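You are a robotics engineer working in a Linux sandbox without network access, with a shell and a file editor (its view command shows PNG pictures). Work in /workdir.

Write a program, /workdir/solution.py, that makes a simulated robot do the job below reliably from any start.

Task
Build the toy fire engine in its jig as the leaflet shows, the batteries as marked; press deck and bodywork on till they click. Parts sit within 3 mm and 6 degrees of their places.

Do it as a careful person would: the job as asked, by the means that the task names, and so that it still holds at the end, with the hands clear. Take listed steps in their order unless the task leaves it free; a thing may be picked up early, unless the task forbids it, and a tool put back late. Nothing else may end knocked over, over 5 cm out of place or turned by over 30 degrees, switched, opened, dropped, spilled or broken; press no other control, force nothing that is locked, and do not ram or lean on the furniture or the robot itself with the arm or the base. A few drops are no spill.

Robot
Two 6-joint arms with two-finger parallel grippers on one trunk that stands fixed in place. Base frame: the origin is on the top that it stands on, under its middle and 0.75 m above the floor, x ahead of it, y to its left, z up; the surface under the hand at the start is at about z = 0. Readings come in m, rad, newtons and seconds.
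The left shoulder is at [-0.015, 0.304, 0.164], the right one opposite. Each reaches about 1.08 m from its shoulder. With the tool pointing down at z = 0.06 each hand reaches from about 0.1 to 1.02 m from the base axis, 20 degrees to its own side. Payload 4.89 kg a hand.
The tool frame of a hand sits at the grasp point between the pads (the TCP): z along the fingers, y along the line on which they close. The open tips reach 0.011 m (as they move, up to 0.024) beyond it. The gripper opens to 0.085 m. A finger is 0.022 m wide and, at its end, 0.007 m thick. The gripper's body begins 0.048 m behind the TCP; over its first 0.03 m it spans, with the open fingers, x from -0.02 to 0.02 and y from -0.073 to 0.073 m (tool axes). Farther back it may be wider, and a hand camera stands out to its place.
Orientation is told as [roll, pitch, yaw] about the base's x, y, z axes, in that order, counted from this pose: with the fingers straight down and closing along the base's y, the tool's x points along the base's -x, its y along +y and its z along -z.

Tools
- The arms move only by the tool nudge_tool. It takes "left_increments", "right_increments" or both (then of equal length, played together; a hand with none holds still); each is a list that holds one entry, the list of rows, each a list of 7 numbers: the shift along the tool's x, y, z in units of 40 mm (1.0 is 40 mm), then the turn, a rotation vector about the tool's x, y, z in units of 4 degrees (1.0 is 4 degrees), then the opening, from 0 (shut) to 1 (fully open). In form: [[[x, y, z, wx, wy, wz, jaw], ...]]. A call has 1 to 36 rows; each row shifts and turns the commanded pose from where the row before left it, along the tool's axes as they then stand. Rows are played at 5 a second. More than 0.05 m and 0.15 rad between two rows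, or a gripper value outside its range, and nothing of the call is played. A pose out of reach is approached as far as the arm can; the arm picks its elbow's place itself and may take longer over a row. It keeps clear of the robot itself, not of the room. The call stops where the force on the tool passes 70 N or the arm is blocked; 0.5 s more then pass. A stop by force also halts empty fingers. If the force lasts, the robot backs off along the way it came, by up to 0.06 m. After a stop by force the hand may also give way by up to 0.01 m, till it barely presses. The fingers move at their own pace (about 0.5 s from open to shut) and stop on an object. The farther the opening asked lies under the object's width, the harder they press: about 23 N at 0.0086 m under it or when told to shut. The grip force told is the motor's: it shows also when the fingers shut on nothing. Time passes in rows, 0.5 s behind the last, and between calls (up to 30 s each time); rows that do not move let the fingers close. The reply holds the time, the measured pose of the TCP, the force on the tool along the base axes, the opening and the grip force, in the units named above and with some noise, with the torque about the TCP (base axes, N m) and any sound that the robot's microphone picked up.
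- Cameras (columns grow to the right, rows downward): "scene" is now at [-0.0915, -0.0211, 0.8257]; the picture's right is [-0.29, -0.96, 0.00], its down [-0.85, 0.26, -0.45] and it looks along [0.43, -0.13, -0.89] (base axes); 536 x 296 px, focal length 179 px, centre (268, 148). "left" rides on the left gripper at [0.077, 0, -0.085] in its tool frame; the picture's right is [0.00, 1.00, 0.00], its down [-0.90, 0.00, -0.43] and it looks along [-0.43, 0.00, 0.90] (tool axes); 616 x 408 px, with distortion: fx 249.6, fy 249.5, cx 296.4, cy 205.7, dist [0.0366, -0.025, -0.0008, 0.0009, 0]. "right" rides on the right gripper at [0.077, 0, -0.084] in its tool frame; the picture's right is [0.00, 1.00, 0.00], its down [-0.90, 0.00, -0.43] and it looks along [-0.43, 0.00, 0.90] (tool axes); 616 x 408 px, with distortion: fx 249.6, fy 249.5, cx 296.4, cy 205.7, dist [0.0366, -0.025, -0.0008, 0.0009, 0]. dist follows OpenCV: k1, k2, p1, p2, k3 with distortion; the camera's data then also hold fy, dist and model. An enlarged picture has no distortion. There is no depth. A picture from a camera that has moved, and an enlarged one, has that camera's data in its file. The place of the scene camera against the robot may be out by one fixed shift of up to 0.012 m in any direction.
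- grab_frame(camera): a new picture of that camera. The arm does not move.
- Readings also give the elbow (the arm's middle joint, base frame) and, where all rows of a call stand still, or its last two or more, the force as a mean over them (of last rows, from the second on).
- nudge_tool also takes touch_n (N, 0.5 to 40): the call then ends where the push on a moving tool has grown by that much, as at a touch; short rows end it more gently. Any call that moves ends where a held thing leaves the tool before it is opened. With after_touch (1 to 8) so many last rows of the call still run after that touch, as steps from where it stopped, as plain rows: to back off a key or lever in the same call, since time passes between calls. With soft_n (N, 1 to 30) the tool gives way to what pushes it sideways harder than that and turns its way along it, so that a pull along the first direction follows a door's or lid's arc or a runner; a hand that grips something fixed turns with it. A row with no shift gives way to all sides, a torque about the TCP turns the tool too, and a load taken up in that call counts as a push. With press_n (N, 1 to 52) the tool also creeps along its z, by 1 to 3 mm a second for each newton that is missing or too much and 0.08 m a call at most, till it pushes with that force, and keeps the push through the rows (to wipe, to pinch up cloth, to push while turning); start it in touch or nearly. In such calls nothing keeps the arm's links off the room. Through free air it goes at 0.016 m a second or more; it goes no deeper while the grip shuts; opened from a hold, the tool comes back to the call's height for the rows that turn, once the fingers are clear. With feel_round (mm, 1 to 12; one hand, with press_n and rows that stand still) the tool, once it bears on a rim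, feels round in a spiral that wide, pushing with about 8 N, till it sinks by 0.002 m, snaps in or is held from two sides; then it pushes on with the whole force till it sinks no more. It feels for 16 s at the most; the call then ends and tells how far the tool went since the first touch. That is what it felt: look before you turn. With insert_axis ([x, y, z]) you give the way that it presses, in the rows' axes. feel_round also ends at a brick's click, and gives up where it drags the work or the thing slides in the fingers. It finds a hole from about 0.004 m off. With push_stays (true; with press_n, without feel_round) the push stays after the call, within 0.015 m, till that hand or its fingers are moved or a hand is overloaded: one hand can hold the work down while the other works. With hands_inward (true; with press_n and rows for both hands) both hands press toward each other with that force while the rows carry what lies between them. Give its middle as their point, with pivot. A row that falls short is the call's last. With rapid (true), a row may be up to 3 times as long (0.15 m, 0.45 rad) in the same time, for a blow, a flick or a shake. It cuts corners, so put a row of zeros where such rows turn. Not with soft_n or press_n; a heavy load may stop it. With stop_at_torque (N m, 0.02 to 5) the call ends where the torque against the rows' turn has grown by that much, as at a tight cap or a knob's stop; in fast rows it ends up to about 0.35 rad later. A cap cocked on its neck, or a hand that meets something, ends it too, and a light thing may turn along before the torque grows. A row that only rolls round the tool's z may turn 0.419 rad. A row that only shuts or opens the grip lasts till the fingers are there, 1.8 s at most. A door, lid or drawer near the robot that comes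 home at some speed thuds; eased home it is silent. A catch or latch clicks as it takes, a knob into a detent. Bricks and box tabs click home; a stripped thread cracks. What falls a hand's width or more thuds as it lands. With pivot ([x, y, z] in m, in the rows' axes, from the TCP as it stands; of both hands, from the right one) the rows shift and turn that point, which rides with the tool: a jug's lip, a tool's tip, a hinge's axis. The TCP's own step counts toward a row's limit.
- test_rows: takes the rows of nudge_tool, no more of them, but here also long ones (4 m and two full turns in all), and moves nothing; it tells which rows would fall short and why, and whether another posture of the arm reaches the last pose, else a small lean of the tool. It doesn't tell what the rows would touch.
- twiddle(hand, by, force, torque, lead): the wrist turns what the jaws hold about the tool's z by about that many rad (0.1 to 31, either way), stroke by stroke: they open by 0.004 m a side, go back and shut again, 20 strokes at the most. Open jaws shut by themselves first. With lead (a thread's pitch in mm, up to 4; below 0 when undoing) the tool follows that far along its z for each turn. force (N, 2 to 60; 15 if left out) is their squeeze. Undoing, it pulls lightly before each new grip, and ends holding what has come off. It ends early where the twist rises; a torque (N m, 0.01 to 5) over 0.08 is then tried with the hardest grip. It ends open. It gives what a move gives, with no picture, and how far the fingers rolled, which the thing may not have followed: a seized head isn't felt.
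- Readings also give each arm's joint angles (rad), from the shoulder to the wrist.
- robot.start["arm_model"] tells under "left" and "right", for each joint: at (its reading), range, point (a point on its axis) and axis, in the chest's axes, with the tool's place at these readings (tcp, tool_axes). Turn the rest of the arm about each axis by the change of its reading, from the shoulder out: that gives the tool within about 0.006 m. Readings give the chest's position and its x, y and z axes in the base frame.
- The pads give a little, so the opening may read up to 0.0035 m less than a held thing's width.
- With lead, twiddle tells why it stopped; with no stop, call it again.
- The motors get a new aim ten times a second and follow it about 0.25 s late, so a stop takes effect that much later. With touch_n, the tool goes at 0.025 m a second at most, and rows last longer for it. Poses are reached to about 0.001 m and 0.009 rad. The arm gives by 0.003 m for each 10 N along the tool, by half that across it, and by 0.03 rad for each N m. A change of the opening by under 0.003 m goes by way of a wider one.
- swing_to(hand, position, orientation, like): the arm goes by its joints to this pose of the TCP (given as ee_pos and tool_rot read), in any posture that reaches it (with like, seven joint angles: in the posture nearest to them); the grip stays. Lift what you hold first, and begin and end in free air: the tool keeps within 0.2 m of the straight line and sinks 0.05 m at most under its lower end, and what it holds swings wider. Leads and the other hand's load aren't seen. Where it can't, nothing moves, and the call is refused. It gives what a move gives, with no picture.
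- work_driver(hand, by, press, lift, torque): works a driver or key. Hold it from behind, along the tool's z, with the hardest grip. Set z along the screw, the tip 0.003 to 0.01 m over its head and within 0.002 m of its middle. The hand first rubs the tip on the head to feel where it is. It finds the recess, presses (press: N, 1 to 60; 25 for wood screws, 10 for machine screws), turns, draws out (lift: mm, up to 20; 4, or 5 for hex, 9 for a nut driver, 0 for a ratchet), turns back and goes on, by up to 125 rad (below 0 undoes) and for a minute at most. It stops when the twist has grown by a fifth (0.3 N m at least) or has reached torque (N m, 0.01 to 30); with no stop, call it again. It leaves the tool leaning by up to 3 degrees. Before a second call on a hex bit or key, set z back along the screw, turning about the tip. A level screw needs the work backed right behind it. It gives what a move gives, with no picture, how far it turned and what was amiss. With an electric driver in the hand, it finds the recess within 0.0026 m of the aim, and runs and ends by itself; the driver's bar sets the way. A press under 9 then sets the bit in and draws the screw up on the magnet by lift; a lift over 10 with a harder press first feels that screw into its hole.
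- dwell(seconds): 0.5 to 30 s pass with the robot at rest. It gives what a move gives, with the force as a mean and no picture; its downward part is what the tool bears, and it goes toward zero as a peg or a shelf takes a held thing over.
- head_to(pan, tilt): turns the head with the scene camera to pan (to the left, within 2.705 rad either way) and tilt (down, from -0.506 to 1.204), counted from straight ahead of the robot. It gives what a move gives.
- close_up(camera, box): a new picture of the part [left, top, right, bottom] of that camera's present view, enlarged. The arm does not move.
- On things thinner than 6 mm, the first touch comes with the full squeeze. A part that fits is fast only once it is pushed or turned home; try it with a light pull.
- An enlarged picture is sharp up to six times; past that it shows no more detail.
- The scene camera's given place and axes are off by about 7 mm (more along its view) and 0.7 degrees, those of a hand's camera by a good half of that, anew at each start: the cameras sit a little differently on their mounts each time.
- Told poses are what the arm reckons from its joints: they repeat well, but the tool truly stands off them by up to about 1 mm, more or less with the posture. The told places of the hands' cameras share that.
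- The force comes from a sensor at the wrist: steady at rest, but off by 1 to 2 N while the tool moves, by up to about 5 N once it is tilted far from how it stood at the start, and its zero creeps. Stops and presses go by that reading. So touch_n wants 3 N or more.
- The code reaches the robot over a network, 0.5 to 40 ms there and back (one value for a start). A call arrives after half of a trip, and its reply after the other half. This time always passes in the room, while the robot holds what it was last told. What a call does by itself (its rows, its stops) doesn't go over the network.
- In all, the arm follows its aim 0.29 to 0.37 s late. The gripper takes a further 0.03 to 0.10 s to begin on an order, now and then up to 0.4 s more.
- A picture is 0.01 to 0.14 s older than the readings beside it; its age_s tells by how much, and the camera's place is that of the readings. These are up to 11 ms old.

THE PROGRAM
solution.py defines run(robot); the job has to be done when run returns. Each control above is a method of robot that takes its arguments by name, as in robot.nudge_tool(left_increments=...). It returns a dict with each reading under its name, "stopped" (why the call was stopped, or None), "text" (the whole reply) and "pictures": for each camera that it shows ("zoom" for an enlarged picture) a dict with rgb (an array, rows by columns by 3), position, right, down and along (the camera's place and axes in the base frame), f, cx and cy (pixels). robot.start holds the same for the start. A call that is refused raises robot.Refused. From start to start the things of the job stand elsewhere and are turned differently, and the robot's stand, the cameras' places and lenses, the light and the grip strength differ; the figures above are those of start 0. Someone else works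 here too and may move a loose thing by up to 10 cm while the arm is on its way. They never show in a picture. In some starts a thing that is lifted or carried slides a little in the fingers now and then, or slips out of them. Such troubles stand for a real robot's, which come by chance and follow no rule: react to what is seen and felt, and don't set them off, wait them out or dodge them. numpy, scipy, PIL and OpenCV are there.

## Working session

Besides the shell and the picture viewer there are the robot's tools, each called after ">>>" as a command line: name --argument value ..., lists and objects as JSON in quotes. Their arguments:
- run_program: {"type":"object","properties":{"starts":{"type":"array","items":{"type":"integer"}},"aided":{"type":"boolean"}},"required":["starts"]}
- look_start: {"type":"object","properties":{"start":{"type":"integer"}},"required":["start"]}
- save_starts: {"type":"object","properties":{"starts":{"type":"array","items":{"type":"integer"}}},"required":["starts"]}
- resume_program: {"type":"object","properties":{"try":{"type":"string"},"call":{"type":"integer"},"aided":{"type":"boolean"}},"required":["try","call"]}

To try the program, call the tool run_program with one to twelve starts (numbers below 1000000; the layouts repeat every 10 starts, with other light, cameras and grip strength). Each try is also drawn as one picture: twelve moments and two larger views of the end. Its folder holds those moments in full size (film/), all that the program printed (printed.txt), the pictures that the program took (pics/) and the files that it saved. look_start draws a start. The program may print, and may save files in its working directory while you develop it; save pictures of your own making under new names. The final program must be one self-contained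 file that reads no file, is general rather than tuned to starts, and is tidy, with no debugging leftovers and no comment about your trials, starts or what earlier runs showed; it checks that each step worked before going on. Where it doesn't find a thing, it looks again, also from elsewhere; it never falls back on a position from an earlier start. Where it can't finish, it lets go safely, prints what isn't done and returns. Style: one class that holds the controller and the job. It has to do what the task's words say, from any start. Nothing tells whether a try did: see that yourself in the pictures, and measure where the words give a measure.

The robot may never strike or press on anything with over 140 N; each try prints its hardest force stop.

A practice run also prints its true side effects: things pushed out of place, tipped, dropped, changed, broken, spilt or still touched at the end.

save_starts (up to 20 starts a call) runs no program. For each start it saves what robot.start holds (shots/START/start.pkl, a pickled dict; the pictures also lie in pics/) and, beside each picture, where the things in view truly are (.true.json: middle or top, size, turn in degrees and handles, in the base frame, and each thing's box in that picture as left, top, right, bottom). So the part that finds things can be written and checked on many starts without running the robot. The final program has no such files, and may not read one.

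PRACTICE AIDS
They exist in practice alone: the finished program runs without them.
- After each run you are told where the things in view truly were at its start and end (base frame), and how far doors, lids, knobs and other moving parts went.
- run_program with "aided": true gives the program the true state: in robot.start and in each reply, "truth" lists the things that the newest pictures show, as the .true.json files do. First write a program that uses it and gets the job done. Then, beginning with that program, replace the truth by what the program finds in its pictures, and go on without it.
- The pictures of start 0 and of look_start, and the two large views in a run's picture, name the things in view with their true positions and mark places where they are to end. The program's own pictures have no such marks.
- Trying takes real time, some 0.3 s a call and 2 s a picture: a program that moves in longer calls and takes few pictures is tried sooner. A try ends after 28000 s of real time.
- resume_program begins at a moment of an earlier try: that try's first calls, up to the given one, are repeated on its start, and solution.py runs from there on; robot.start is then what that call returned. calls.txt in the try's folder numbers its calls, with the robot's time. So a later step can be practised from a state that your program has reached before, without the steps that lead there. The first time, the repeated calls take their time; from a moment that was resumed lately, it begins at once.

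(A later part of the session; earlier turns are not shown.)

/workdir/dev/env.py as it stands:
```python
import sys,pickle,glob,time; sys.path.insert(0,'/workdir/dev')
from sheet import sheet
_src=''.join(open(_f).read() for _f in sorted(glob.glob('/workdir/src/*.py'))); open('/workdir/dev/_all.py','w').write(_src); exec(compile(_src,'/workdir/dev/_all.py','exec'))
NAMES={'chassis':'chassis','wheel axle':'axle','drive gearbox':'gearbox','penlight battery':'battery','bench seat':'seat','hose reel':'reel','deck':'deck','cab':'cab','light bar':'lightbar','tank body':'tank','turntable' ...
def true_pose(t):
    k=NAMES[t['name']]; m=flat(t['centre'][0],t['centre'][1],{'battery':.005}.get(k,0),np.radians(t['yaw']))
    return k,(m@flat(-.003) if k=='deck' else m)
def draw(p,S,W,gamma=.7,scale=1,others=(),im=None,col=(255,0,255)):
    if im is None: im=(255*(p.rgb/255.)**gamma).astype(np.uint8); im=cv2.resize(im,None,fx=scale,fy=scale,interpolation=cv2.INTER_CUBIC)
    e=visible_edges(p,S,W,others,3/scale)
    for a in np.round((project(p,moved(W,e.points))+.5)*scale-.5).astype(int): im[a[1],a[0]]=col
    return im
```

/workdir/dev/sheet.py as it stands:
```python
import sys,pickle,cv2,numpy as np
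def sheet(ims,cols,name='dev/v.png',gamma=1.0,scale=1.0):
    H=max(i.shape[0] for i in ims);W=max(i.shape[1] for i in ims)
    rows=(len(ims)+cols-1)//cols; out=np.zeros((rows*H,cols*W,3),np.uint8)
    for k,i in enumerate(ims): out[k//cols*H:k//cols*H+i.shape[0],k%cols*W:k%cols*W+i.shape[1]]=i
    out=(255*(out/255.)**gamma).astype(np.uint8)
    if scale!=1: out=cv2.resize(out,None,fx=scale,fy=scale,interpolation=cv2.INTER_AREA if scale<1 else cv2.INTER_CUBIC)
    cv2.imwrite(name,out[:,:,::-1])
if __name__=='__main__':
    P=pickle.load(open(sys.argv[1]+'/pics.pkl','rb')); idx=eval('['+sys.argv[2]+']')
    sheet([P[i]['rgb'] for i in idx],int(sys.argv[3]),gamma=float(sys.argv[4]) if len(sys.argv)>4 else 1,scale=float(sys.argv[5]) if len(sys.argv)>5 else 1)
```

```bash
cd /workdir; cat src/g_do.py; cat dev/harness.py dev/mk.py
```

```text
    # ------------------------------------------------------------ handling

    def look_at(self, hand, part):
        """Measures a loose part and its near neighbours closely; tells whether it is where it was thought to be."""
        view = self.close_up(hand, moved(part.pose, SHAPES[part.kind].corners))
        place, quality = recognise(view, part.kind, part.pose, self.things(part), all_ways=not part.sure)
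        if quality < .3:
            return False
        part.pose, part.sure = place, True
        for near in self.loose:
            if near is not part and share_in_sight(view, SHAPES[near.kind], near.pose) > .6:
                place, quality = recognise(view, near.kind, near.pose, self.things(near), 4 * MM, False)
                near.pose = place if quality > .45 else near.pose
        return True

    def holds(self, plan):
        return abs(self.width(plan.hand) - plan.width) < 4.5 and self.now[plan.hand + '_grasp_force'] > 5

    def let_go(self, plan, height):
        self.set_jaw(plan.hand, plan.width + RELEASE)
        self.move(plan.hand, backed(self.aim[plan.hand], height), still=1)

    def pick(self, plan):
        """Takes hold of the plan's part; False where that failed or has to be planned anew."""
        hand, part, expected = plan.hand, plan.part, take_of(plan)
        if not (self.calibrate(hand) and self.travel(hand, backed(expected, plan.rise), plan.opening)):
            part.barred.append((hand, expected))
            return False
        if not self.look_at(hand, part):
            self.find_again(part)
            return False
        take = take_of(plan)
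        if norm(turn_of(inv(expected) @ take)) > .3 or not self.pick_room(plan):
            return False
        top = moved(part.pose, SHAPES[part.kind].corners)[:, 2].max()
        tips = moved(take, gripper(round(plan.opening)).corners)[:, 2].min()
        near = backed(take, plan.rise - .01)
        above = line(self.aim[hand], near) + line(near, backed(take, top + .01 - tips))
        if self.reaches(hand, above + [take]):
            if not (self.play(hand, above) or self.move(hand, take, touch_n=4, still=1)):
                self.set_jaw(hand, plan.width - 10)
                if self.holds(plan):
                    off = inv(take) @ self.tool(hand)
                    plan.hold = plan.hold @ pose(off[:3, 3] * (1, 0, 1), turn_of(off) * (0, 1, 0))
                    return True
                self.set_jaw(hand, plan.opening)
            self.move(hand, near)
        part.barred.append((hand, take))
        if len(part.barred) % 2 == 0:
            self.find_again(part)
        return False

    def lost(self, plan):
        """Tells whether the part has left the fingers, and then finds it again."""
        if self.holds(plan):
            return False
        plan.part.pose = self.tool(plan.hand) @ inv(plan.hold)
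        self.move(plan.hand, raised(self.aim[plan.hand], .04))
        self.find_again(plan.part)
        return True

    def carry(self, plan):
        """Takes the held part to above its goal; tells whether it is still in the hand there."""
        path = self.carry_path(plan, self.aim[plan.hand], plan.goal, plan.entry)
        if not (path and self.reaches(plan.hand, path + [plan.goal @ plan.hold])):
            plan.part.barred.append((plan.hand, take_of(plan)))
            self.let_go(plan, plan.rise)
            return False
        stopped = self.play(plan.hand, path, still=2)
        if self.lost(plan):
            return False
        if stopped:
            self.put_back(plan)
        return not stopped

    def set_down(self, plan, place):
        """Lowers the held part, which is above this pose, till it stands, and lets it go."""
        self.move(plan.hand, raised(place @ plan.hold, -6 * MM), touch_n=4, step=.002)
        if not self.lost(plan):
            self.let_go(plan, plan.rise)
            plan.part.pose = place

    def put_back(self, plan):
        """Returns the held part to where it was taken, to be gripped otherwise."""
        hand, place = plan.hand, plan.part.pose @ plan.alike
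        plan.part.barred.append((hand, take_of(plan)))
        goal = raised(place @ plan.hold, HOVER)
        high = raised(self.aim[hand], .04)
        self.play(hand, route(hand, self.aim[hand], goal, self.room(hand, plan.part), plan.width, load_of(plan))
                  or line(self.aim[hand], high) + swing(hand, high, raised(goal, .1), .3) + line(raised(goal, .1), goal))
        if not self.lost(plan):
            self.set_down(plan, place)

    def engine_in(self, view, others):
        """The jig's pose as this view shows it."""
        jig, quality = fit([view], joined(self.assembly(flat())), self.jig, (1.5 * MM, 1.5 * MM, .3 * MM, 0, 0, .005),
                           others)
        return jig if quality > .25 else self.jig

    def line_up(self, plan):
        """Measures the held part and the engine in one picture, and allows for it where the part has slid in the
        fingers; gives the tool's pose at which the part sits, or None where the picture does not bear that out."""
        body, tool, others = SHAPES[plan.part.kind], self.tool(plan.hand), self.assembly()
        held = tool @ inv(plan.hold)
        pads = inv(held) @ flat(*moved(tool, (0, 0, (fingertip(plan.width) - PAD) * MM)), yaw_of(tool))
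        view = self.close_up(plan.hand, np.concatenate([moved(place, body.corners) for place in (held, plan.goal)]))
        _, quality = fit([view], body, held, (1.5 * MM, .3 * MM, 0, 0, .01, 0), others, pads)
        sway = 0 if plan.part.kind == 'axle' else min(.02 / (body.high - body.low).max(), .25)
        slid, better = fit([view], body, search(view, body, held, (0, 0, 12 * MM, 0, sway, 0), others, pads),
                           (.3 * MM, .3 * MM, 4 * MM, .005, sway / 4, .005), others, pads)
        if better > max(quality + .06, .3) and misplaced(body, held, slid) > 2 * MM:
            held, plan.hold = slid, inv(slid) @ tool
        elif quality < .25:
            return None
        return self.seat_of(self.step, self.engine_in(view, [(body, held)])) @ plan.hold

    def set_in(self, plan, put):
        """Lowers the held part into its place, with this pose of the tool; tells whether it went all the way."""
        hand, step, before = plan.hand, self.step, self.clicks
        for shift in ((0, 0), (1.3, 0), (-1.3, 0), (0, 1.3), (0, -1.3)):
            aim = shifted(put, self.jig[:3, :2] @ shift * MM)
            if not self.move(hand, raised(aim, step.entry + 3 * MM), still=1, touch_n=6):
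                self.note('entry', put)
            for force in (5, 10):
                self.move(hand, raised(aim, -force * .7 * MM), touch_n=force, step=.002)
                self.note('down', put)
                short = self.tool(hand)[2, 3] - put[2, 3]
                if self.clicks > before or (short < 2 * MM and not step.click):
                    return True
            if short < 2.5 * MM or not self.holds(plan):
                return True
            self.move(hand, raised(aim, step.entry + 5 * MM), touch_n=12)
        return False

    def note(self, what, put):
        pass

    def press(self, hand):
        """Presses the step's part home with the shut fingertips; tells whether it clicked."""
        seat, before = self.seat_of(self.step), self.clicks
        top = SHAPES[self.step.kind].solids[0].corners[:, 2].max() / MM
        spots = [(grip.cost + norm(seat @ grip.hold - self.aim[hand]), seat @ grip.hold)
                 for grip in grips(0, top, yaws=(0, 90), lean=30)]
        for _, spot in sorted(spots, key=lambda entry: entry[0]):
            if arm_allows(hand, [spot], 0) and self.travel(hand, raised(spot, .04), 0):
                self.move(hand, raised(spot, 10 * MM))
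                for force in (10, 25):
                    if self.clicks == before:
                        self.move(hand, raised(spot, -.02), touch_n=force, step=.002)
                        self.note('press', spot)
                self.move(hand, raised(spot, .04), still=1)
                break
        return self.clicks > before

    def check(self):
        """Measures from two sides how the step's part sits; gives its pose in the jig, or None where it is amiss."""
        body, seat = SHAPES[self.step.kind], self.seat_of(self.step)
        self.loose.append(loose_part(self.step.kind, seat))
        views = self.look_round(moved(seat, body.corners), 2)
        self.loose.pop()
        for view in views:
            view.camera = self.jig @ inv(self.engine_in(view, [(body, seat)])) @ view.camera
        spin = 0 if self.step.kind == 'axle' else .05
        place, quality = fit(views, body, seat, (3 * MM, 3 * MM, 3 * MM, .05, spin, .05), self.assembly(),
                             pose(middle_of(body, flat())))
        if quality < .27 or misplaced(body, seat, place) > 3.5 * MM:
            return None
        error = inv(seat) @ place
        return inv(self.jig) @ seat @ flat(*.7 * error[:2, 3], 0, .7 * yaw_of(error))

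    def read_marks(self):
        """Reads which end of each battery bay bears the plus; tells whether that was clear."""
        chassis = self.jig @ self.built['chassis'].pose
        bays = moved(chassis, block(BAY_X - 28, BAY_X + 28, -26, 26, 0, 16) * MM)
        for hand, slant, turn in itertools.product(self.hands_for(bays[0]), (0, .25, -.25, .5), (0, 1.5, -1.5)):
            toward = np.arctan2(*(bays.mean(0) - base_of(hand))[1::-1])
            goal = viewpoint(bays.mean(0), .2, yaw_of(self.aim[hand]) + turn, slant, toward)
            if not (arm_allows(hand, [goal], JAW + 20) and self.calibrate(hand) and self.travel(hand, goal)):
                continue
            view = self.close_up(hand, bays, 15 * MM)
            place, _ = fit([view], SHAPES['chassis'], chassis, (2 * MM, 2 * MM, MM, 0, 0, .01), self.assembly()[:1])

            def upright_bar(x, y):
                """How bright it is where a plus has its second bar."""
                pixels = project(view, moved(place, np.array([[(x, y - 3, FLOOR), (x, y + 3, FLOOR)]]) * MM))
                return sampled(view.tone, pixels)[..., 0].mean()

            lead = {name: upright_bar(BAY_X + MARK_X, y) - upright_bar(BAY_X - MARK_X, y)
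                    for name, y in (('left battery', BAY_Y), ('right battery', -BAY_Y))}
            self.lead = lead
            if min(map(abs, lead.values())) > .2:
                self.plus_forward = {name: value > 0 for name, value in lead.items()}
                return True
        return False

    # ------------------------------------------------------------ the job

    def relay(self, part, step):
        """Moves a part to a spot from which it can be put on; tells whether there was a way to try."""
        plan = self.relay_plan(part, step)
        if plan and self.pick(plan) and self.carry(plan):
            part.barred = []
            self.set_down(plan, plan.goal)
        return plan is not None

    def prepare(self):
        """Lays out anew, while the jig is empty, the parts that could not go straight to their places."""
        for step in {step.kind: step for step in STEPS[::-1]}.values():
            for _ in range(4):
                later = self.at_turn(step)
                awkward = [part for part in self.loose if part.kind == step.kind and not later.direct_plan(part)]
                if not any(self.relay(part, step) for part in awkward):
                    break

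    def fit_in(self, plan):
        """Takes a part to its place and leaves it there; tells whether it got so far."""
        if not (self.pick(plan) and self.carry(plan)):
            return False
        put = self.line_up(plan)
        if self.lost(plan):
            return False
        if (put is None or not self.carry_path(plan, self.aim[plan.hand], plan.goal, plan.entry)
                or not self.set_in(plan, put)):
            self.put_back(plan)
            return False
        self.let_go(plan, plan.entry + .035)
        return True

    def finish(self, part, clicks):
        """Makes sure that a part left at its place sits there and, where it should, has clicked since that count."""
        step = self.step
        part.pose = self.seat_of(step)
        self.forget(part)
        place = self.check()
        if place is not None and step.click and self.clicks == clicks:
            self.loose.append(part)
            self.press(self.active)
            self.forget(part)
            place = self.check()
        if place is None and step.click and self.clicks > clicks:
            place = self.seat_of(step, flat())
        if place is None:
            self.find_again(part)
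            return False
        self.built[step.name] = Record(kind=step.kind, pose=place)
        return True

    def put_on(self, step):
        self.step = step
        if step.kind == 'battery' and not self.plus_forward and not self.read_marks():
            return False
        for _ in range(10):
            parts, clicks = [part for part in self.loose if part.kind == step.kind], self.clicks
            fallen_in = [part for part in parts for alike, _ in ALIKE.get(step.kind, [(flat(), 0)])
                         if misplaced(SHAPES[step.kind], part.pose @ alike, self.seat_of(step)) < 4 * MM]
            if fallen_in and self.finish(fallen_in[0], clicks):
                return True
            parts = [part for part in self.loose if part.kind == step.kind]
            plan = min(filter(None, map(self.direct_plan, parts)), key=lambda plan: plan.cost, default=None)
            if plan:
                if self.fit_in(plan) and self.finish(plan.part, clicks):
                    return True
            elif not any(self.relay(part, step) for part in parts):
                self.survey()
        return False

    def withdraw(self):
        """Takes the hand at work up and away from the engine."""
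        if self.active:
            self.travel(self.active, aside(self.active, .35))

    def build(self):
        if self.find_jig():
            self.survey()
            self.prepare()
            all(self.put_on(step) for step in STEPS)
        self.withdraw()
        left = [step.name for step in STEPS if step.name not in self.built]
        print('Not put on: ' + ', '.join(left) if left else 'The fire engine is built.')


def run(robot):
    FireEngineBuilder(robot).build()
# practice harness: logs calls, draws fits, keeps states for resume_program
import sys,pickle,time,os,traceback,glob as _glob
LOG=open('log.txt','w')
def log(*a): print(*a,file=LOG,flush=True)
def say(*a): log(*a); print(*a)
def r1(v,n=1): return np.round(np.asarray(v,float),n).tolist()
def ptxt(m): return f"({m[0,3]/MM:.1f},{m[1,3]/MM:.1f},{m[2,3]/MM:.1f} y{np.degrees(yaw_of(m)):.1f})"
NAME={id(v):k for k,v in SHAPES.items()}
CUR=Record(n=0,b=None,depth=0,truth=None,ref=None,drop=False,close=[]); RNG=np.random.default_rng()
def overlay(view,body,place,others,col):
    if not hasattr(view,'no'): return
    if getattr(view,'im',None) is None: view.im=(255*(view.rgb/255.)**.7).astype(np.uint8)
    e=visible_edges(view,body,place,others,4)
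    for a in np.round(project(view,moved(place,e.points))).astype(int): view.im[a[1],a[0]]=col
    cv2.imwrite(f'fit_{view.no:03d}.png',view.im[...,::-1])
_fit,_recognise=fit,recognise
def fit(views,body,place,spread,others=(),pivot=np.eye(4),*a,**k):
    new,q=_fit(views,body,place,spread,others,pivot,*a,**k)
    if not CUR.depth:
        ref=CUR.ref if CUR.ref is not None and id(body) in NAME else place
        d=inv(ref@pivot)@new@pivot
        log('   fit',*[getattr(v,'no','-') for v in views],NAME.get(id(body),'engine'),'d',r1(d[:3,3]/MM),r1(np.degrees(turn_of(d))),'q %.2f'%q)
        for v in views: overlay(v,body,new,others,(255,0,255) if id(body) in NAME else (0,255,255))
    return new,q
TN={'chassis':'chassis','wheel axle':'axle','drive gearbox':'gearbox','penlight battery':'battery','bench seat':'seat','hose reel':'reel','deck':'deck','cab':'cab','light bar':'lightbar','tank body':'tank','turntable':'turntable','ladder':'ladder'}
def truth(label,kind,place,axes=None):
    S=SHAPES[kind]; c=moved(place,(S.low+S.high)/2); T=[t for t in CUR.truth or [] if TN.get(t['name'])==kind]
    if T:
        t=min(T,key=lambda t:norm(t['centre']-c)); R=(place if axes is None else axes)[:3,:3]
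        log('   TRUE',label,kind,r1((t['centre']-c)@R/MM),'yaw',r1((t['yaw']-np.degrees(yaw_of(place))+90)%180-90),'tilt',t['tilt'])
def recognise(view,kind,place,others=(),*a,**k):
    CUR.depth+=1; new,q=_recognise(view,kind,place,others,*a,**k); CUR.depth-=1
    if CUR.b.verbose: log('   rec',getattr(view,'no','-'),kind,ptxt(place),'->',ptxt(new),'q %.2f'%q); overlay(view,SHAPES[kind],new,others,(255,0,255))
    return new,q
DROPPED=set()
class Dev(FireEngineBuilder):
    verbose=True; last_stop=None
    def __init__(s,robot): super().__init__(robot); CUR.b=s; s.t0=time.time()
    def call(s,name,**k):
        CUR.n+=1; r=super().call(name,**k); CUR.truth=r.get('truth') or CUR.truth; s.last_stop=r.get('stopped') or s.last_stop
        hand='left' if 'left_increments' in k else 'right' if 'right_increments' in k else k.get('camera') or k.get('hand') or s.active or 'right'
        extra=' | '.join(l for l in r['text'].split('\n') if l and not l.startswith(('t:','left_','right_','chest','head pan','left joints','right joints','The pictures','pictures','stops so far')))
        if name=='test_rows':
            if 'in reach' not in extra: log(CUR.n,name,extra[:300])
        elif name in('close_up','grab_frame'):
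            log(CUR.n,name,hand); pickle.dump(dict(pic=list(r['pictures'].values())[0],mount=s.mount.get(hand),tool=s.tool(hand) if hand in SIDE else None,width=s.width(hand) if hand in SIDE else 0,hand=hand,truth=r.get('truth'),jig=s.jig,built=s.built,loose=s.loose,step=s.step.name,now={a:b for a,b in s.now.items() if a!='pictures'}),open(f'pic_{CUR.n:03d}.pkl','wb'))
        else:
            rows=k.get(hand+'_increments',[[]])[0]; opt={a:(r1(b,2) if a=='insert_axis' else b) for a,b in k.items() if 'increments' not in a}
            log(CUR.n,'t%.1f'%r['t'],name[:5],hand[0],len(rows),opt or '',ptxt(s.tool(hand)),'F',r1(r[hand+'_force']),'w%.1f'%s.width(hand),'g%.0f'%r[hand+'_grasp_force'],extra[:260].replace('the force on the tool changed by as much as was asked; the commanded pose now lies on the row\'s line, as far along as the tool got','TOUCH'))
        return r
    def close_up(s,*a,**k): v=super().close_up(*a,**k); v.no=CUR.n; return v
    def frame(s,*a,**k): v=super().frame(*a,**k); v.no=CUR.n; return v
    def identify(s,views,kind,*a,**k):
        s.verbose=False; f=super().identify(views,kind,*a,**k); s.verbose=True
        log('  identify',kind,[ptxt(p) for p in f]); return f
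    def calibrate(s,hand):
        new=hand not in s.mount; ok=super().calibrate(hand)
        if new: log('  calibrate',hand,ok,*((r1(s.mount[hand][:3,3]/MM),r1(np.degrees(turn_of(s.mount[hand])),2),ptxt(s.jig)) if ok else ()))
        return ok
    def note(s,what,put):
        d=s.tool(s.active)[:3,3]-put[:3,3]; log('  NOTE',s.step.name,what,r1(d/MM),'F',r1(s.now[s.active+'_force']))
    def pick(s,plan):
        log(f"  PICK {plan.part.kind} {plan.hand} cost {plan.cost:.1f} lean {np.degrees(np.arccos(min(1,-take_of(plan)[2,2]))):.0f} room {plan.room/MM:.1f} at {ptxt(plan.part.pose)} goal {ptxt(plan.goal)}")
        ok=super().pick(plan)
        if not ok: say('pick failed',plan.part.kind,CUR.n)
        return ok
    def carry(s,plan):
        key=(s.step.name,len(s.built)); CUR.drop=RNG.random()<DROP and key not in DROPPED; mine=CUR.drop
        if mine: DROPPED.add(key)
        ok=super().carry(plan); CUR.drop=False
        if not ok and not mine: say('carry failed',plan.part.kind,CUR.n,str(s.last_stop)[:40])
        return ok
    def line_up(s,plan):
        CUR.ref=held=s.tool(plan.hand)@inv(plan.hold); old=plan.hold; r=super().line_up(plan); CUR.ref=None
        if plan.hold is not old: d=old@inv(plan.hold); say('slid',s.step.name,CUR.n,r1(d[:3,3]/MM),r1(np.degrees(turn_of(d))))
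        truth('held',plan.part.kind,held,flat(yaw=yaw_of(plan.hold@np.eye(4))+yaw_of(held))); return r
    def look_at(s,hand,part):
        r=super().look_at(hand,part); truth('loose',part.kind,part.pose); return r
    def read_marks(s):
        r=super().read_marks(); log('  marks',r,s.lead); return r
    def put_back(s,plan): say('put back',plan.part.kind,CUR.n); super().put_back(plan)
    def press(s,hand): r=super().press(hand); say('pressed',s.step.name,r,CUR.n); return r
    def check(s):
        r=super().check(); truth('seated',s.step.kind,s.seat_of(s.step) if r is None else s.jig@r)
        if r is None: say('check failed',s.step.name,CUR.n)
        return r
    def search_for(s,kind,views):
        n=CUR.n; known=s.things(); T=[t for t in CUR.truth or [] if TN.get(t['name'])==kind]; CUR.close=[]
        CUR.depth+=1; ok=super().search_for(kind,views); CUR.depth-=1
        p=s.loose[-1].pose if ok else None; T=[t for t in CUR.truth or [] if TN.get(t['name'])==kind] or T
        pickle.dump(dict(kind=kind,views=[v.no for v in views],close=[v.no for v in CUR.close],known=[(NAME[id(b)],m) for b,m in known],fixed=s.fixed,truth=T,found=p),open(f'search_{n:03d}.pkl','wb'))
        if ok:
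            c=middle_of(SHAPES[kind],p); t=min(T,key=lambda t:norm(t['centre']-c)) if T else None
            say('found',kind,n,ptxt(p),'up',r1(p[2,:3],2),*(('err',r1((t['centre']-c)/MM,0),'yaw',t['yaw'],'tilt',t['tilt']) if t else ()))
            for v in CUR.close: overlay(v,SHAPES[kind],p,s.things(s.loose[-1]),(255,0,255))
        else: say('NOT found',kind,n,[(t['centre'],t['tilt']) for t in T])
        return ok
    def look_round(s,*a): v=super().look_round(*a); CUR.close=CUR.close+v if CUR.depth else v; return v
    def survey(s): say('survey',CUR.n) if s.loose or len(s.built)>1 else 0; super().survey()
    def play(s,hand,path,still=0,**k):
        if CUR.drop:
            CUR.drop=False; n=int(RNG.integers(2,len(path)+1)); tilt=pose(turn=RNG.normal(size=3)*(.04,.08,.04)*(n<len(path)-3))
            head=path[:n-1]+[path[n-1]@tilt]; head=line(s.aim[hand],head[0],.05,.14)+[q for a,c in zip(head,head[1:]) for q in line(a,c,.05,.14)]
            tail=[q@tilt for q in (path[n:n+2]+[path[min(n+1,len(path)-1)]]*3)[:3]]; rows=s.rows(hand,head+tail)
            for r in rows[-4:]: r[6]=min(1,(s.width(hand)+8)/JAW)
            for i in range(0,len(rows),36): s.call('nudge_tool',**{hand+'_increments':[rows[i:i+36]]})
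            s.aim[hand]=s.tool(hand); say(f'DROP {s.step.name} {n}/{len(path)} call {CUR.n}'); return 'dropped'
        return super().play(hand,path,still,**k)
    def keep(s):
        d={k:v for k,v in vars(s).items() if k not in('robot','now')}
        pickle.dump(d,open(f'state_{CUR.n:03d}.pkl','wb'))
    def put_on(s,step):
        if step.name in s.built: return True
        log(f'== {step.name} (call {CUR.n}, t {s.now["t"]:.0f}, wall {time.time()-s.t0:.0f})'); s.keep()
        if STOP_AT==step.name: return False
        return super().put_on(step)
    def prepare(s):
        log(f'== prepare (call {CUR.n}, t {s.now["t"]:.0f}, wall {time.time()-s.t0:.0f})'); s.keep(); super().prepare()
def run(robot):
    b=Dev(robot)
    try:
        if RESUME:
            vars(b).update(pickle.load(open(RESUME,'rb'))); b.t0=time.time(); CUR.n=int(RESUME[-7:-4]); b.step=[s for s in STEPS if s.name==b.step.name][0]
            exec(AFTER,globals(),dict(b=b))
        else: b.build()
    except Exception: log(traceback.format_exc()); print(traceback.format_exc()[-700:])
    say('calls',CUR.n,'t',b.now['t'],'wall %.0f'%(time.time()-b.t0))
"""mk.py final | dev [resume=FILE] [stop=STEP] [after=CODE]"""
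import sys,glob
src=''.join(open(f).read() for f in sorted(glob.glob('/workdir/src/*.py')))
if sys.argv[1]=='dev':
    o=dict(a.split('=',1) for a in sys.argv[2:]); r=o.get('resume')
    after=o.get('after','all(b.put_on(s) for s in STEPS)')
    if after.endswith('.py'): after=open(after).read()
    src+=f"\n\nRESUME={('/workdir/'+r) if r else None!r}\nSTOP_AT={o.get('stop')!r}\nDROP={o.get('drop',0)}\nAFTER={after!r}\n"+open('/workdir/dev/harness.py').read()
compile(src,'solution.py','exec'); open('/workdir/solution.py','w').write(src); print(len(src.splitlines()),'lines')
```

```bash
cd /workdir; ls runs/014_start5 | head -30; grep -n "gearbox\|force\|stopp\|passed" runs/014_start5/log.txt | head -80
```

```text
calls.txt
film
film.png
fit_008.png
fit_011.png
fit_014.png
fit_017.png
fit_020.png
fit_037.png
fit_040.png
fit_043.png
fit_046.png
fit_049.png
fit_055.png
fit_062.png
fit_074.png
fit_077.png
fit_080.png
fit_087.png
fit_094.png
fit_097.png
fit_102.png
fit_109.png
fit_116.png
fit_119.png
fit_122.png
fit_129.png
fit_136.png
fit_139.png
fit_142.png
60:  identify gearbox ['(348.5,257.4,-0.0 y109.2)']
73:   rec 55 gearbox (348.5,257.4,-0.0 y109.2) -> (349.8,257.4,-0.1 y109.9) q 0.58
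86:64 t114.2 nudge r 7 {'touch_n': 5} (274.3,155.7,50.5 y-89.8) F [-0.4, -0.8, 0.2] w56.0 g33 stopped in row 5 (right hand): TOUCH
88:65 t115.7 nudge r 7 {'touch_n': 10} (274.5,154.9,48.6 y-89.7) F [-0.7, -1.4, 1.8] w56.0 g33 stopped in row 5 (right hand): TOUCH
93:68 t119.3 nudge r 7 {'touch_n': 5} (274.8,155.3,49.8 y-90.1) F [0.1, 0.4, 0.0] w56.0 g33 stopped in row 5 (right hand): TOUCH
95:69 t121.1 nudge r 6 {'touch_n': 10} (274.5,154.9,45.0 y-90.0) F [0.2, -1.7, 3.7] w56.0 g33 stopped in row 6 (right hand): TOUCH
124:89 t145.8 nudge r 9 {'touch_n': 5} (311.5,233.4,69.3 y89.8) F [1.0, 0.2, 2.0] w13.6 g35 stopped in row 9 (right hand): TOUCH
155:111 t181.1 nudge l 9 {'touch_n': 5} (238.4,162.6,69.8 y-90.1) F [0.3, -0.1, 0.9] w13.6 g29 stopped in row 9 (left hand): TOUCH
184:131 t209.8 nudge l 9 {'touch_n': 5} (310.5,20.3,70.1 y-89.9) F [0.5, 0.0, 1.0] w13.6 g32 stopped in row 9 (left hand): TOUCH
218:154 t235.5 nudge l 10 {'touch_n': 5} (288.1,197.7,56.0 y-90.3) F [0.5, 0.0, 0.7] w14.0 g30 stopped in row 10 (left hand): TOUCH
247:174 t260.0 nudge l 10 {'touch_n': 5} (260.5,198.1,55.8 y89.9) F [0.3, 0.0, 1.0] w14.0 g30 stopped in row 10 (left hand): TOUCH
259:== gearbox (call 182, t 266, wall 350)
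260:  PICK gearbox left cost 3.3 lean 20 room 4.7 at (349.8,257.4,-0.1 y109.9) goal (274.5,91.6,26.0 y-90.1)
263:   rec 185 gearbox (349.8,257.4,-0.1 y109.9) -> (349.1,257.5,-0.0 y108.8) q 0.45
264:   TRUE loose gearbox [-0.4, 0.3, 0.3] yaw 0.2 tilt 0
270:   fit 192 gearbox d [-0.6, 0.1, 0.0] [-0.0, 0.1, 0.0] q 0.29
271:   fit 192 gearbox d [0.3, 0.5, 1.3] [-0.0, 6.3, -0.0] q 0.42
273:slid gearbox 192 [1.2, -0.5, 4.1] [0.0, -6.3, -0.0]
274:   TRUE held gearbox [-0.8, -0.6, 0.3] yaw 0.1 tilt 1
276:  NOTE gearbox entry [0.3, 0.1, 9.5] F [0.1, 0.6, 0.5]
277:194 t286.7 nudge l 7 {'touch_n': 5} (275.2,120.3,68.8 y89.8) F [0.1, 0.0, 0.3] w26.0 g32 stopped in row 3 (left hand): TOUCH
278:  NOTE gearbox down [0.6, -0.3, 9.8] F [0.1, 0.0, 0.3]
279:195 t288.8 nudge l 9 {'touch_n': 10} (275.0,120.5,60.3 y90.1) F [0.3, 0.5, 1.8] w26.0 g32 stopped in row 8 (left hand): TOUCH
280:  NOTE gearbox down [0.4, -0.1, 1.3] F [0.3, 0.5, 1.8]
289:   fit 200 203 gearbox d [1.1, 1.4, 3.2] [-2.6, 1.2, -0.8] q 0.41
290:   TRUE seated gearbox [1.6, 0.5, 0.3] yaw 0.1 tilt 0
291:check failed gearbox 203
298:  identify gearbox []
311:NOT found gearbox 212 [([0.275, 0.09, 0.037], 0)]
323:  identify gearbox ['(551.8,203.8,-0.0 y72.1)']
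331:258 t409.1 nudge l 8  (680.7,19.8,316.7 y134.4) F [-5.9, 1.1, -1.2] w85.2 g0 stopped in row 8 (left hand): the force on the tool passed its limit at 70 N (the readings are from after the stop); the commanded pose is now the measured one
332:260 t410.1 nudge l 5  (684.4,12.4,319.0 y135.1) F [0.3, 0.4, 0.4] w85.2 g0 stopped in row 3 (left hand): the force on the tool passed its limit at 70 N (the readings are from after the stop); the commanded pose is now the measured one
333:262 t413.3 nudge l 31  (669.6,15.9,323.9 y76.5) F [-0.3, 1.1, -0.1] w85.2 g0 the left wrist leant on something, up to 30 N | stopped in row 12 (left hand): the force on the tool passed its limit at 70 N (the readings are from after the stop); the commanded pose is now the measured one
339:NOT found gearbox 246 [([0.275, 0.09, 0.037], 0)]
356:  identify gearbox ['(551.0,192.7,0.0 y73.7)']
377:  identify gearbox ['(551.2,193.3,-0.0 y73.7)']
398:  identify gearbox ['(556.0,6.4,-0.0 y-141.3)']
419:  identify gearbox ['(544.0,-4.4,-0.0 y42.9)']
440:  identify gearbox ['(553.4,3.5,0.0 y42.8)']
461:  identify gearbox ['(559.5,9.2,-0.0 y42.8)']
482:  identify gearbox ['(559.8,9.3,0.0 y42.8)']
503:  identify gearbox ['(553.3,3.6,0.0 y42.9)']
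524:  identify gearbox ['(546.6,-2.1,-0.0 y-141.5)']
```

```bash
cd /workdir; cat dev/show.py dev/pk.py dev/f1.py dev/w.py; ls runs/014_start5/film; cat shots/5/pics/*scene.true.json | head -c 3000
```

```text
"""show.py RUN cols n n n ... (fit overlay if there is one; rN raw)"""
import sys,os,pickle,cv2,numpy as np; sys.path.insert(0,'/workdir/dev')
from sheet import sheet
r='/workdir/runs/'+sys.argv[1]; ims=[]
for a in sys.argv[3:]:
    n=int(a.lstrip('r')); f=f'{r}/fit_{n:03d}.png'
    im=cv2.imread(f)[...,::-1].copy() if os.path.exists(f) and a[0]!='r' else (255*(pickle.load(open(f'{r}/pic_{n:03d}.pkl','rb'))['pic']['rgb']/255.)**.7).astype(np.uint8)
    cv2.putText(im,a,(4,18),0,.6,(255,255,0),2); ims.append(im)
sheet(ims,int(sys.argv[2]),name='/workdir/dev/v.png')
exec(open('/workdir/dev/env.py').read())
def load(run,n):
    d=Record(**pickle.load(open(f'/workdir/runs/{run}/pic_{n:03d}.pkl','rb')))
    d.view=as_view(d.pic,np.eye(4) if d.mount is None else d.mount,[(gripper(round(d.width)),d.tool)])
    d.engine=[] if d.jig is None else [(SHAPES[p.kind],d.jig@p.pose) for p in d.built.values()]
    return d
def crop(im,x0,y0,x1,y1,s=2): return cv2.resize(im[y0:y1,x0:x1],None,fx=s,fy=s,interpolation=cv2.INTER_CUBIC)
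def fitpic(run,n): return cv2.imread(f'/workdir/runs/{run}/fit_{n:03d}.png')[...,::-1].copy()
exec(open('/workdir/dev/pk.py').read())
def frame(run,n):
    d=load(run,n); now=d.now
    b=FireEngineBuilder(Record(start=now))
    robot=[l for a in SIDE for l in arm_scene(a,b.tool(a),b.width(a))]+[(MAST,flat())]
    v=as_view(d.pic,d.mount,robot); v.shares=hue_shares(v); d.view=v; return d
run=sys.argv[1]; ns=list(map(int,sys.argv[3:])); kind=sys.argv[2]
D=[frame(run,n) for n in ns[:-1]]; views=[d.view for d in D]
d0=load(run,int(sys.argv[-1])); ns=ns[:-1]
known=d0.engine+[(SHAPES[p.kind],p.pose) for p in d0.loose if p.kind!=kind]
zone=(BENCH[...,0]<.52)&(np.abs(BENCH[...,1]-d0.jig[1,3])<.62)
T=[t for d in D for t in d.truth if NAMES.get(t['name'])==kind][0]; print(T)
t0=time.time(); F=locate(views,kind,known,zone); print('%.1fs'%(time.time()-t0))
ims=[]
for sc,p in F:
    t0=time.time(); p2,q=settle(views,kind,p,known,(3,2,1))
    print(round(sc,2),np.round(middle_of(SHAPES[kind],p)/MM),np.round(p[2,:3],2),round(np.degrees(yaw_of(p))),'->',round(q,2),np.round(middle_of(SHAPES[kind],p2)/MM),np.round(p2[2,:3],2),round(np.degrees(yaw_of(p2))),'%.1fs'%(time.time()-t0))
    if len(ims)<2: ims.append(draw(views[0],SHAPES[kind],p2,scale=1.5,others=known))
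sheet(ims,2,name='/workdir/dev/v.png')
exec(open('/workdir/dev/env.py').read())
def world(L):
    fx,bare,tr,jig=pickle.load(open(f'/workdir/dev/world{L}.pkl','rb'))
    b=FireEngineBuilder(Record(start={h+k:[0,0,0] for h in SIDE for k in('_ee_pos','_tool_rot')})); b.jig=flat(*jig[:2,3],0,yaw_of(jig))
    b.fixed=shape((GREY,[s.corners/MM for s in fx.solids if abs(s.corners[:,2].max()-.045)>1e-4]))
    for (k,_,_),W in tr.items():
        if not any(p.kind==k and norm(p.pose[:2,3]-W[:2,3])<.01 for p in b.loose): b.loose.append(Record(kind=k,pose=W,barred=[],sure=True))
    b.active='right' if jig[1,3]<0 else 'left'; b.mount={b.active:flat()}; b.plus_forward={'left battery':True,'right battery':False}
    b.vacant=cv2.morphologyEx((bare|footprint(b.things())).astype(np.uint8),cv2.MORPH_CLOSE,np.ones((9,9)))>0
    return b
def tag(pl):
    lean=np.degrees(np.arccos(-take_of(pl)[2,2]))
    return f"{pl.hand[0].upper()}{pl.cost:.1f}"+(f"/{lean:.0f}d" if lean>1 else '')+(f"/g{pl.room/MM:.0f}" if pl.room<.005 else '')
def simulate(b):
    out=[]; ok=True
    def relay(p,st):
        pl=b.relay_plan(p,st)
        if pl: out.append(f"[{p.kind[:3]}>{tag(pl)}]"); p.pose=pl.goal; b.active=pl.hand; b.mount[pl.hand]=flat()
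        else: out.append(f"[{p.kind[:3]}>none]")
        return pl
    for p in b.loose:
        st=[s for s in STEPS if s.kind==p.kind][0]
        if not b.at_turn(st).direct_plan(p): relay(p,st)
    for st in STEPS:
        b.step=st; P=[p for p in b.loose if p.kind==st.kind]
        opts=[pl for p in P for pl in [b.direct_plan(p)] if pl]
        if not opts:
            for p in P:
                if relay(p,st): opts=[pl for pl in [b.direct_plan(p)] if pl]; break
        if opts:
            pl=min(opts,key=lambda o:o.cost); p=pl.part; b.active=pl.hand; b.mount[pl.hand]=flat(); out.append(st.kind[:3]+':'+tag(pl))
        else: p=P[0]; out.append(f"{st.kind[:3]}:NONE{np.round(p.pose[:2,3],2)}"); ok=False
        b.loose=[q for q in b.loose if q is not p]; b.built[st.name]=Record(kind=st.kind,pose=b.seat_of(st,flat()))
    return ok,' '.join(out)
00_0s.png
01_26s.png
02_51s.png
03_100s.png
04_133s.png
05_170s.png
06_218s.png
07_274s.png
08_347s.png
09_476s.png
10_668s.png
11_861s.png
{"time_s": 0.0, "things": [{"name": "chassis", "centre": [0.21, 0.343, 0.015], "size": [0.26, 0.056, 0.03], "yaw": 70.0, "tilt": 0, "foot_top_z": [0.0, 0.03], "box": [204, 133, 245, 172]}, {"name": "wheel axle", "centre": [0.343, 0.608, 0.024], "size": [0.043, 0.086, 0.043], "yaw": -149.0, "tilt": 12, "foot_top_z": [-0.004, 0.052]}, {"name": "wheel axle", "centre": [0.461, 0.58, 0.022], "size": [0.043, 0.086, 0.043], "yaw": -89.0, "tilt": 17, "foot_top_z": [-0.005, 0.049], "box": [193, 90, 207, 107]}, {"name": "wheel axle", "centre": [0.404, 0.414, 0.024], "size": [0.043, 0.086, 0.043], "yaw": 6.0, "tilt": 12, "foot_top_z": [-0.004, 0.052], "box": [214, 109, 233, 120]}, {"name": "drive gearbox", "centre": [0.349, 0.257, 0.011], "size": [0.114, 0.026, 0.021], "yaw": 109.0, "tilt": 0, "foot_top_z":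 [0.0, 0.021], "box": [236, 129, 259, 136]}, {"name": "penlight battery", "centre": [0.433, 0.257, 0.012], "size": [0.05, 0.014, 0.014], "yaw": -5.0, "tilt": 9, "foot_top_z": [0.004, 0.02]}, {"name": "penlight battery", "centre": [0.429, 0.211, 0.012], "size": [0.05, 0.014, 0.014], "yaw": -5.0, "tilt": 9, "foot_top_z": [0.004, 0.02]}, {"name": "bench seat", "centre": [0.381, 0.087, 0.017], "size": [0.022, 0.04, 0.033], "yaw": 38.0, "tilt": 0, "foot_top_z": [0.0, 0.033], "box": [278, 134, 286, 140]}, {"name": "hose reel", "centre": [0.434, 0.013, 0.01], "size": [0.026, 0.026, 0.02], "yaw": -74.0, "tilt": 0, "foot_top_z": [0.0, 0.02]}, {"name": "hose reel", "centre": [0.202, -0.033, 0.01], "size": [0.026, 0.026, 0.02], "yaw": -51.0, "tilt": 0, "foot_top_z": [0.0, 0.02], "box": [293, 173, 299, 180]}, {"name": "deck", "centre": [0.129, -0.143, 0.018], "size": [0.266, 0.056, 0.035], "yaw": -93.0, "tilt": 0, "foot_top_z": [0.0, 0.035], "box": [285, 182, 348, 218]}, {"name": "cab", "centre": [0.293, -0.369, 0.029], "size": [0.062, 0.056, 0.058], "yaw": -83.0, "tilt": 0, "foot_top_z": [0.0, 0.059], "box": [365, 171, 386, 188]}, {"name": "light bar", "centre": [0.188, 0.176, 0.008], "size": [0.014, 0.044, 0.015], "yaw": 83.0, "tilt": 0, "foot_top_z": [0.0, 0.015], "box": [248, 161, 255, 171]}, {"name": "tank body", "centre": [0.289, -0.166, 0.029], "size": [0.142, 0.056, 0.058], "yaw": -118.0, "tilt": 0, "foot_top_z": [0.0, 0.058], "box": [313, 152, 347, 183]}, {"name": "turntable", "centre": [0.51, -0.176, 0.012], "size": [0.038, 0.038, 0.024], "yaw": 180.0, "tilt": 0, "foot_top_z": [0.0, 0.024], "box": [334, 126, 342, 134]}, {"name": "ladder", "centre": [0.41, -0.137, 0.006], "size": [0.164, 0.026, 0.012], "yaw": -72.0, "tilt": 0, "foot_top_z": [0.0, 0.012], "box": [310, 142, 344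, 148]}]}
```

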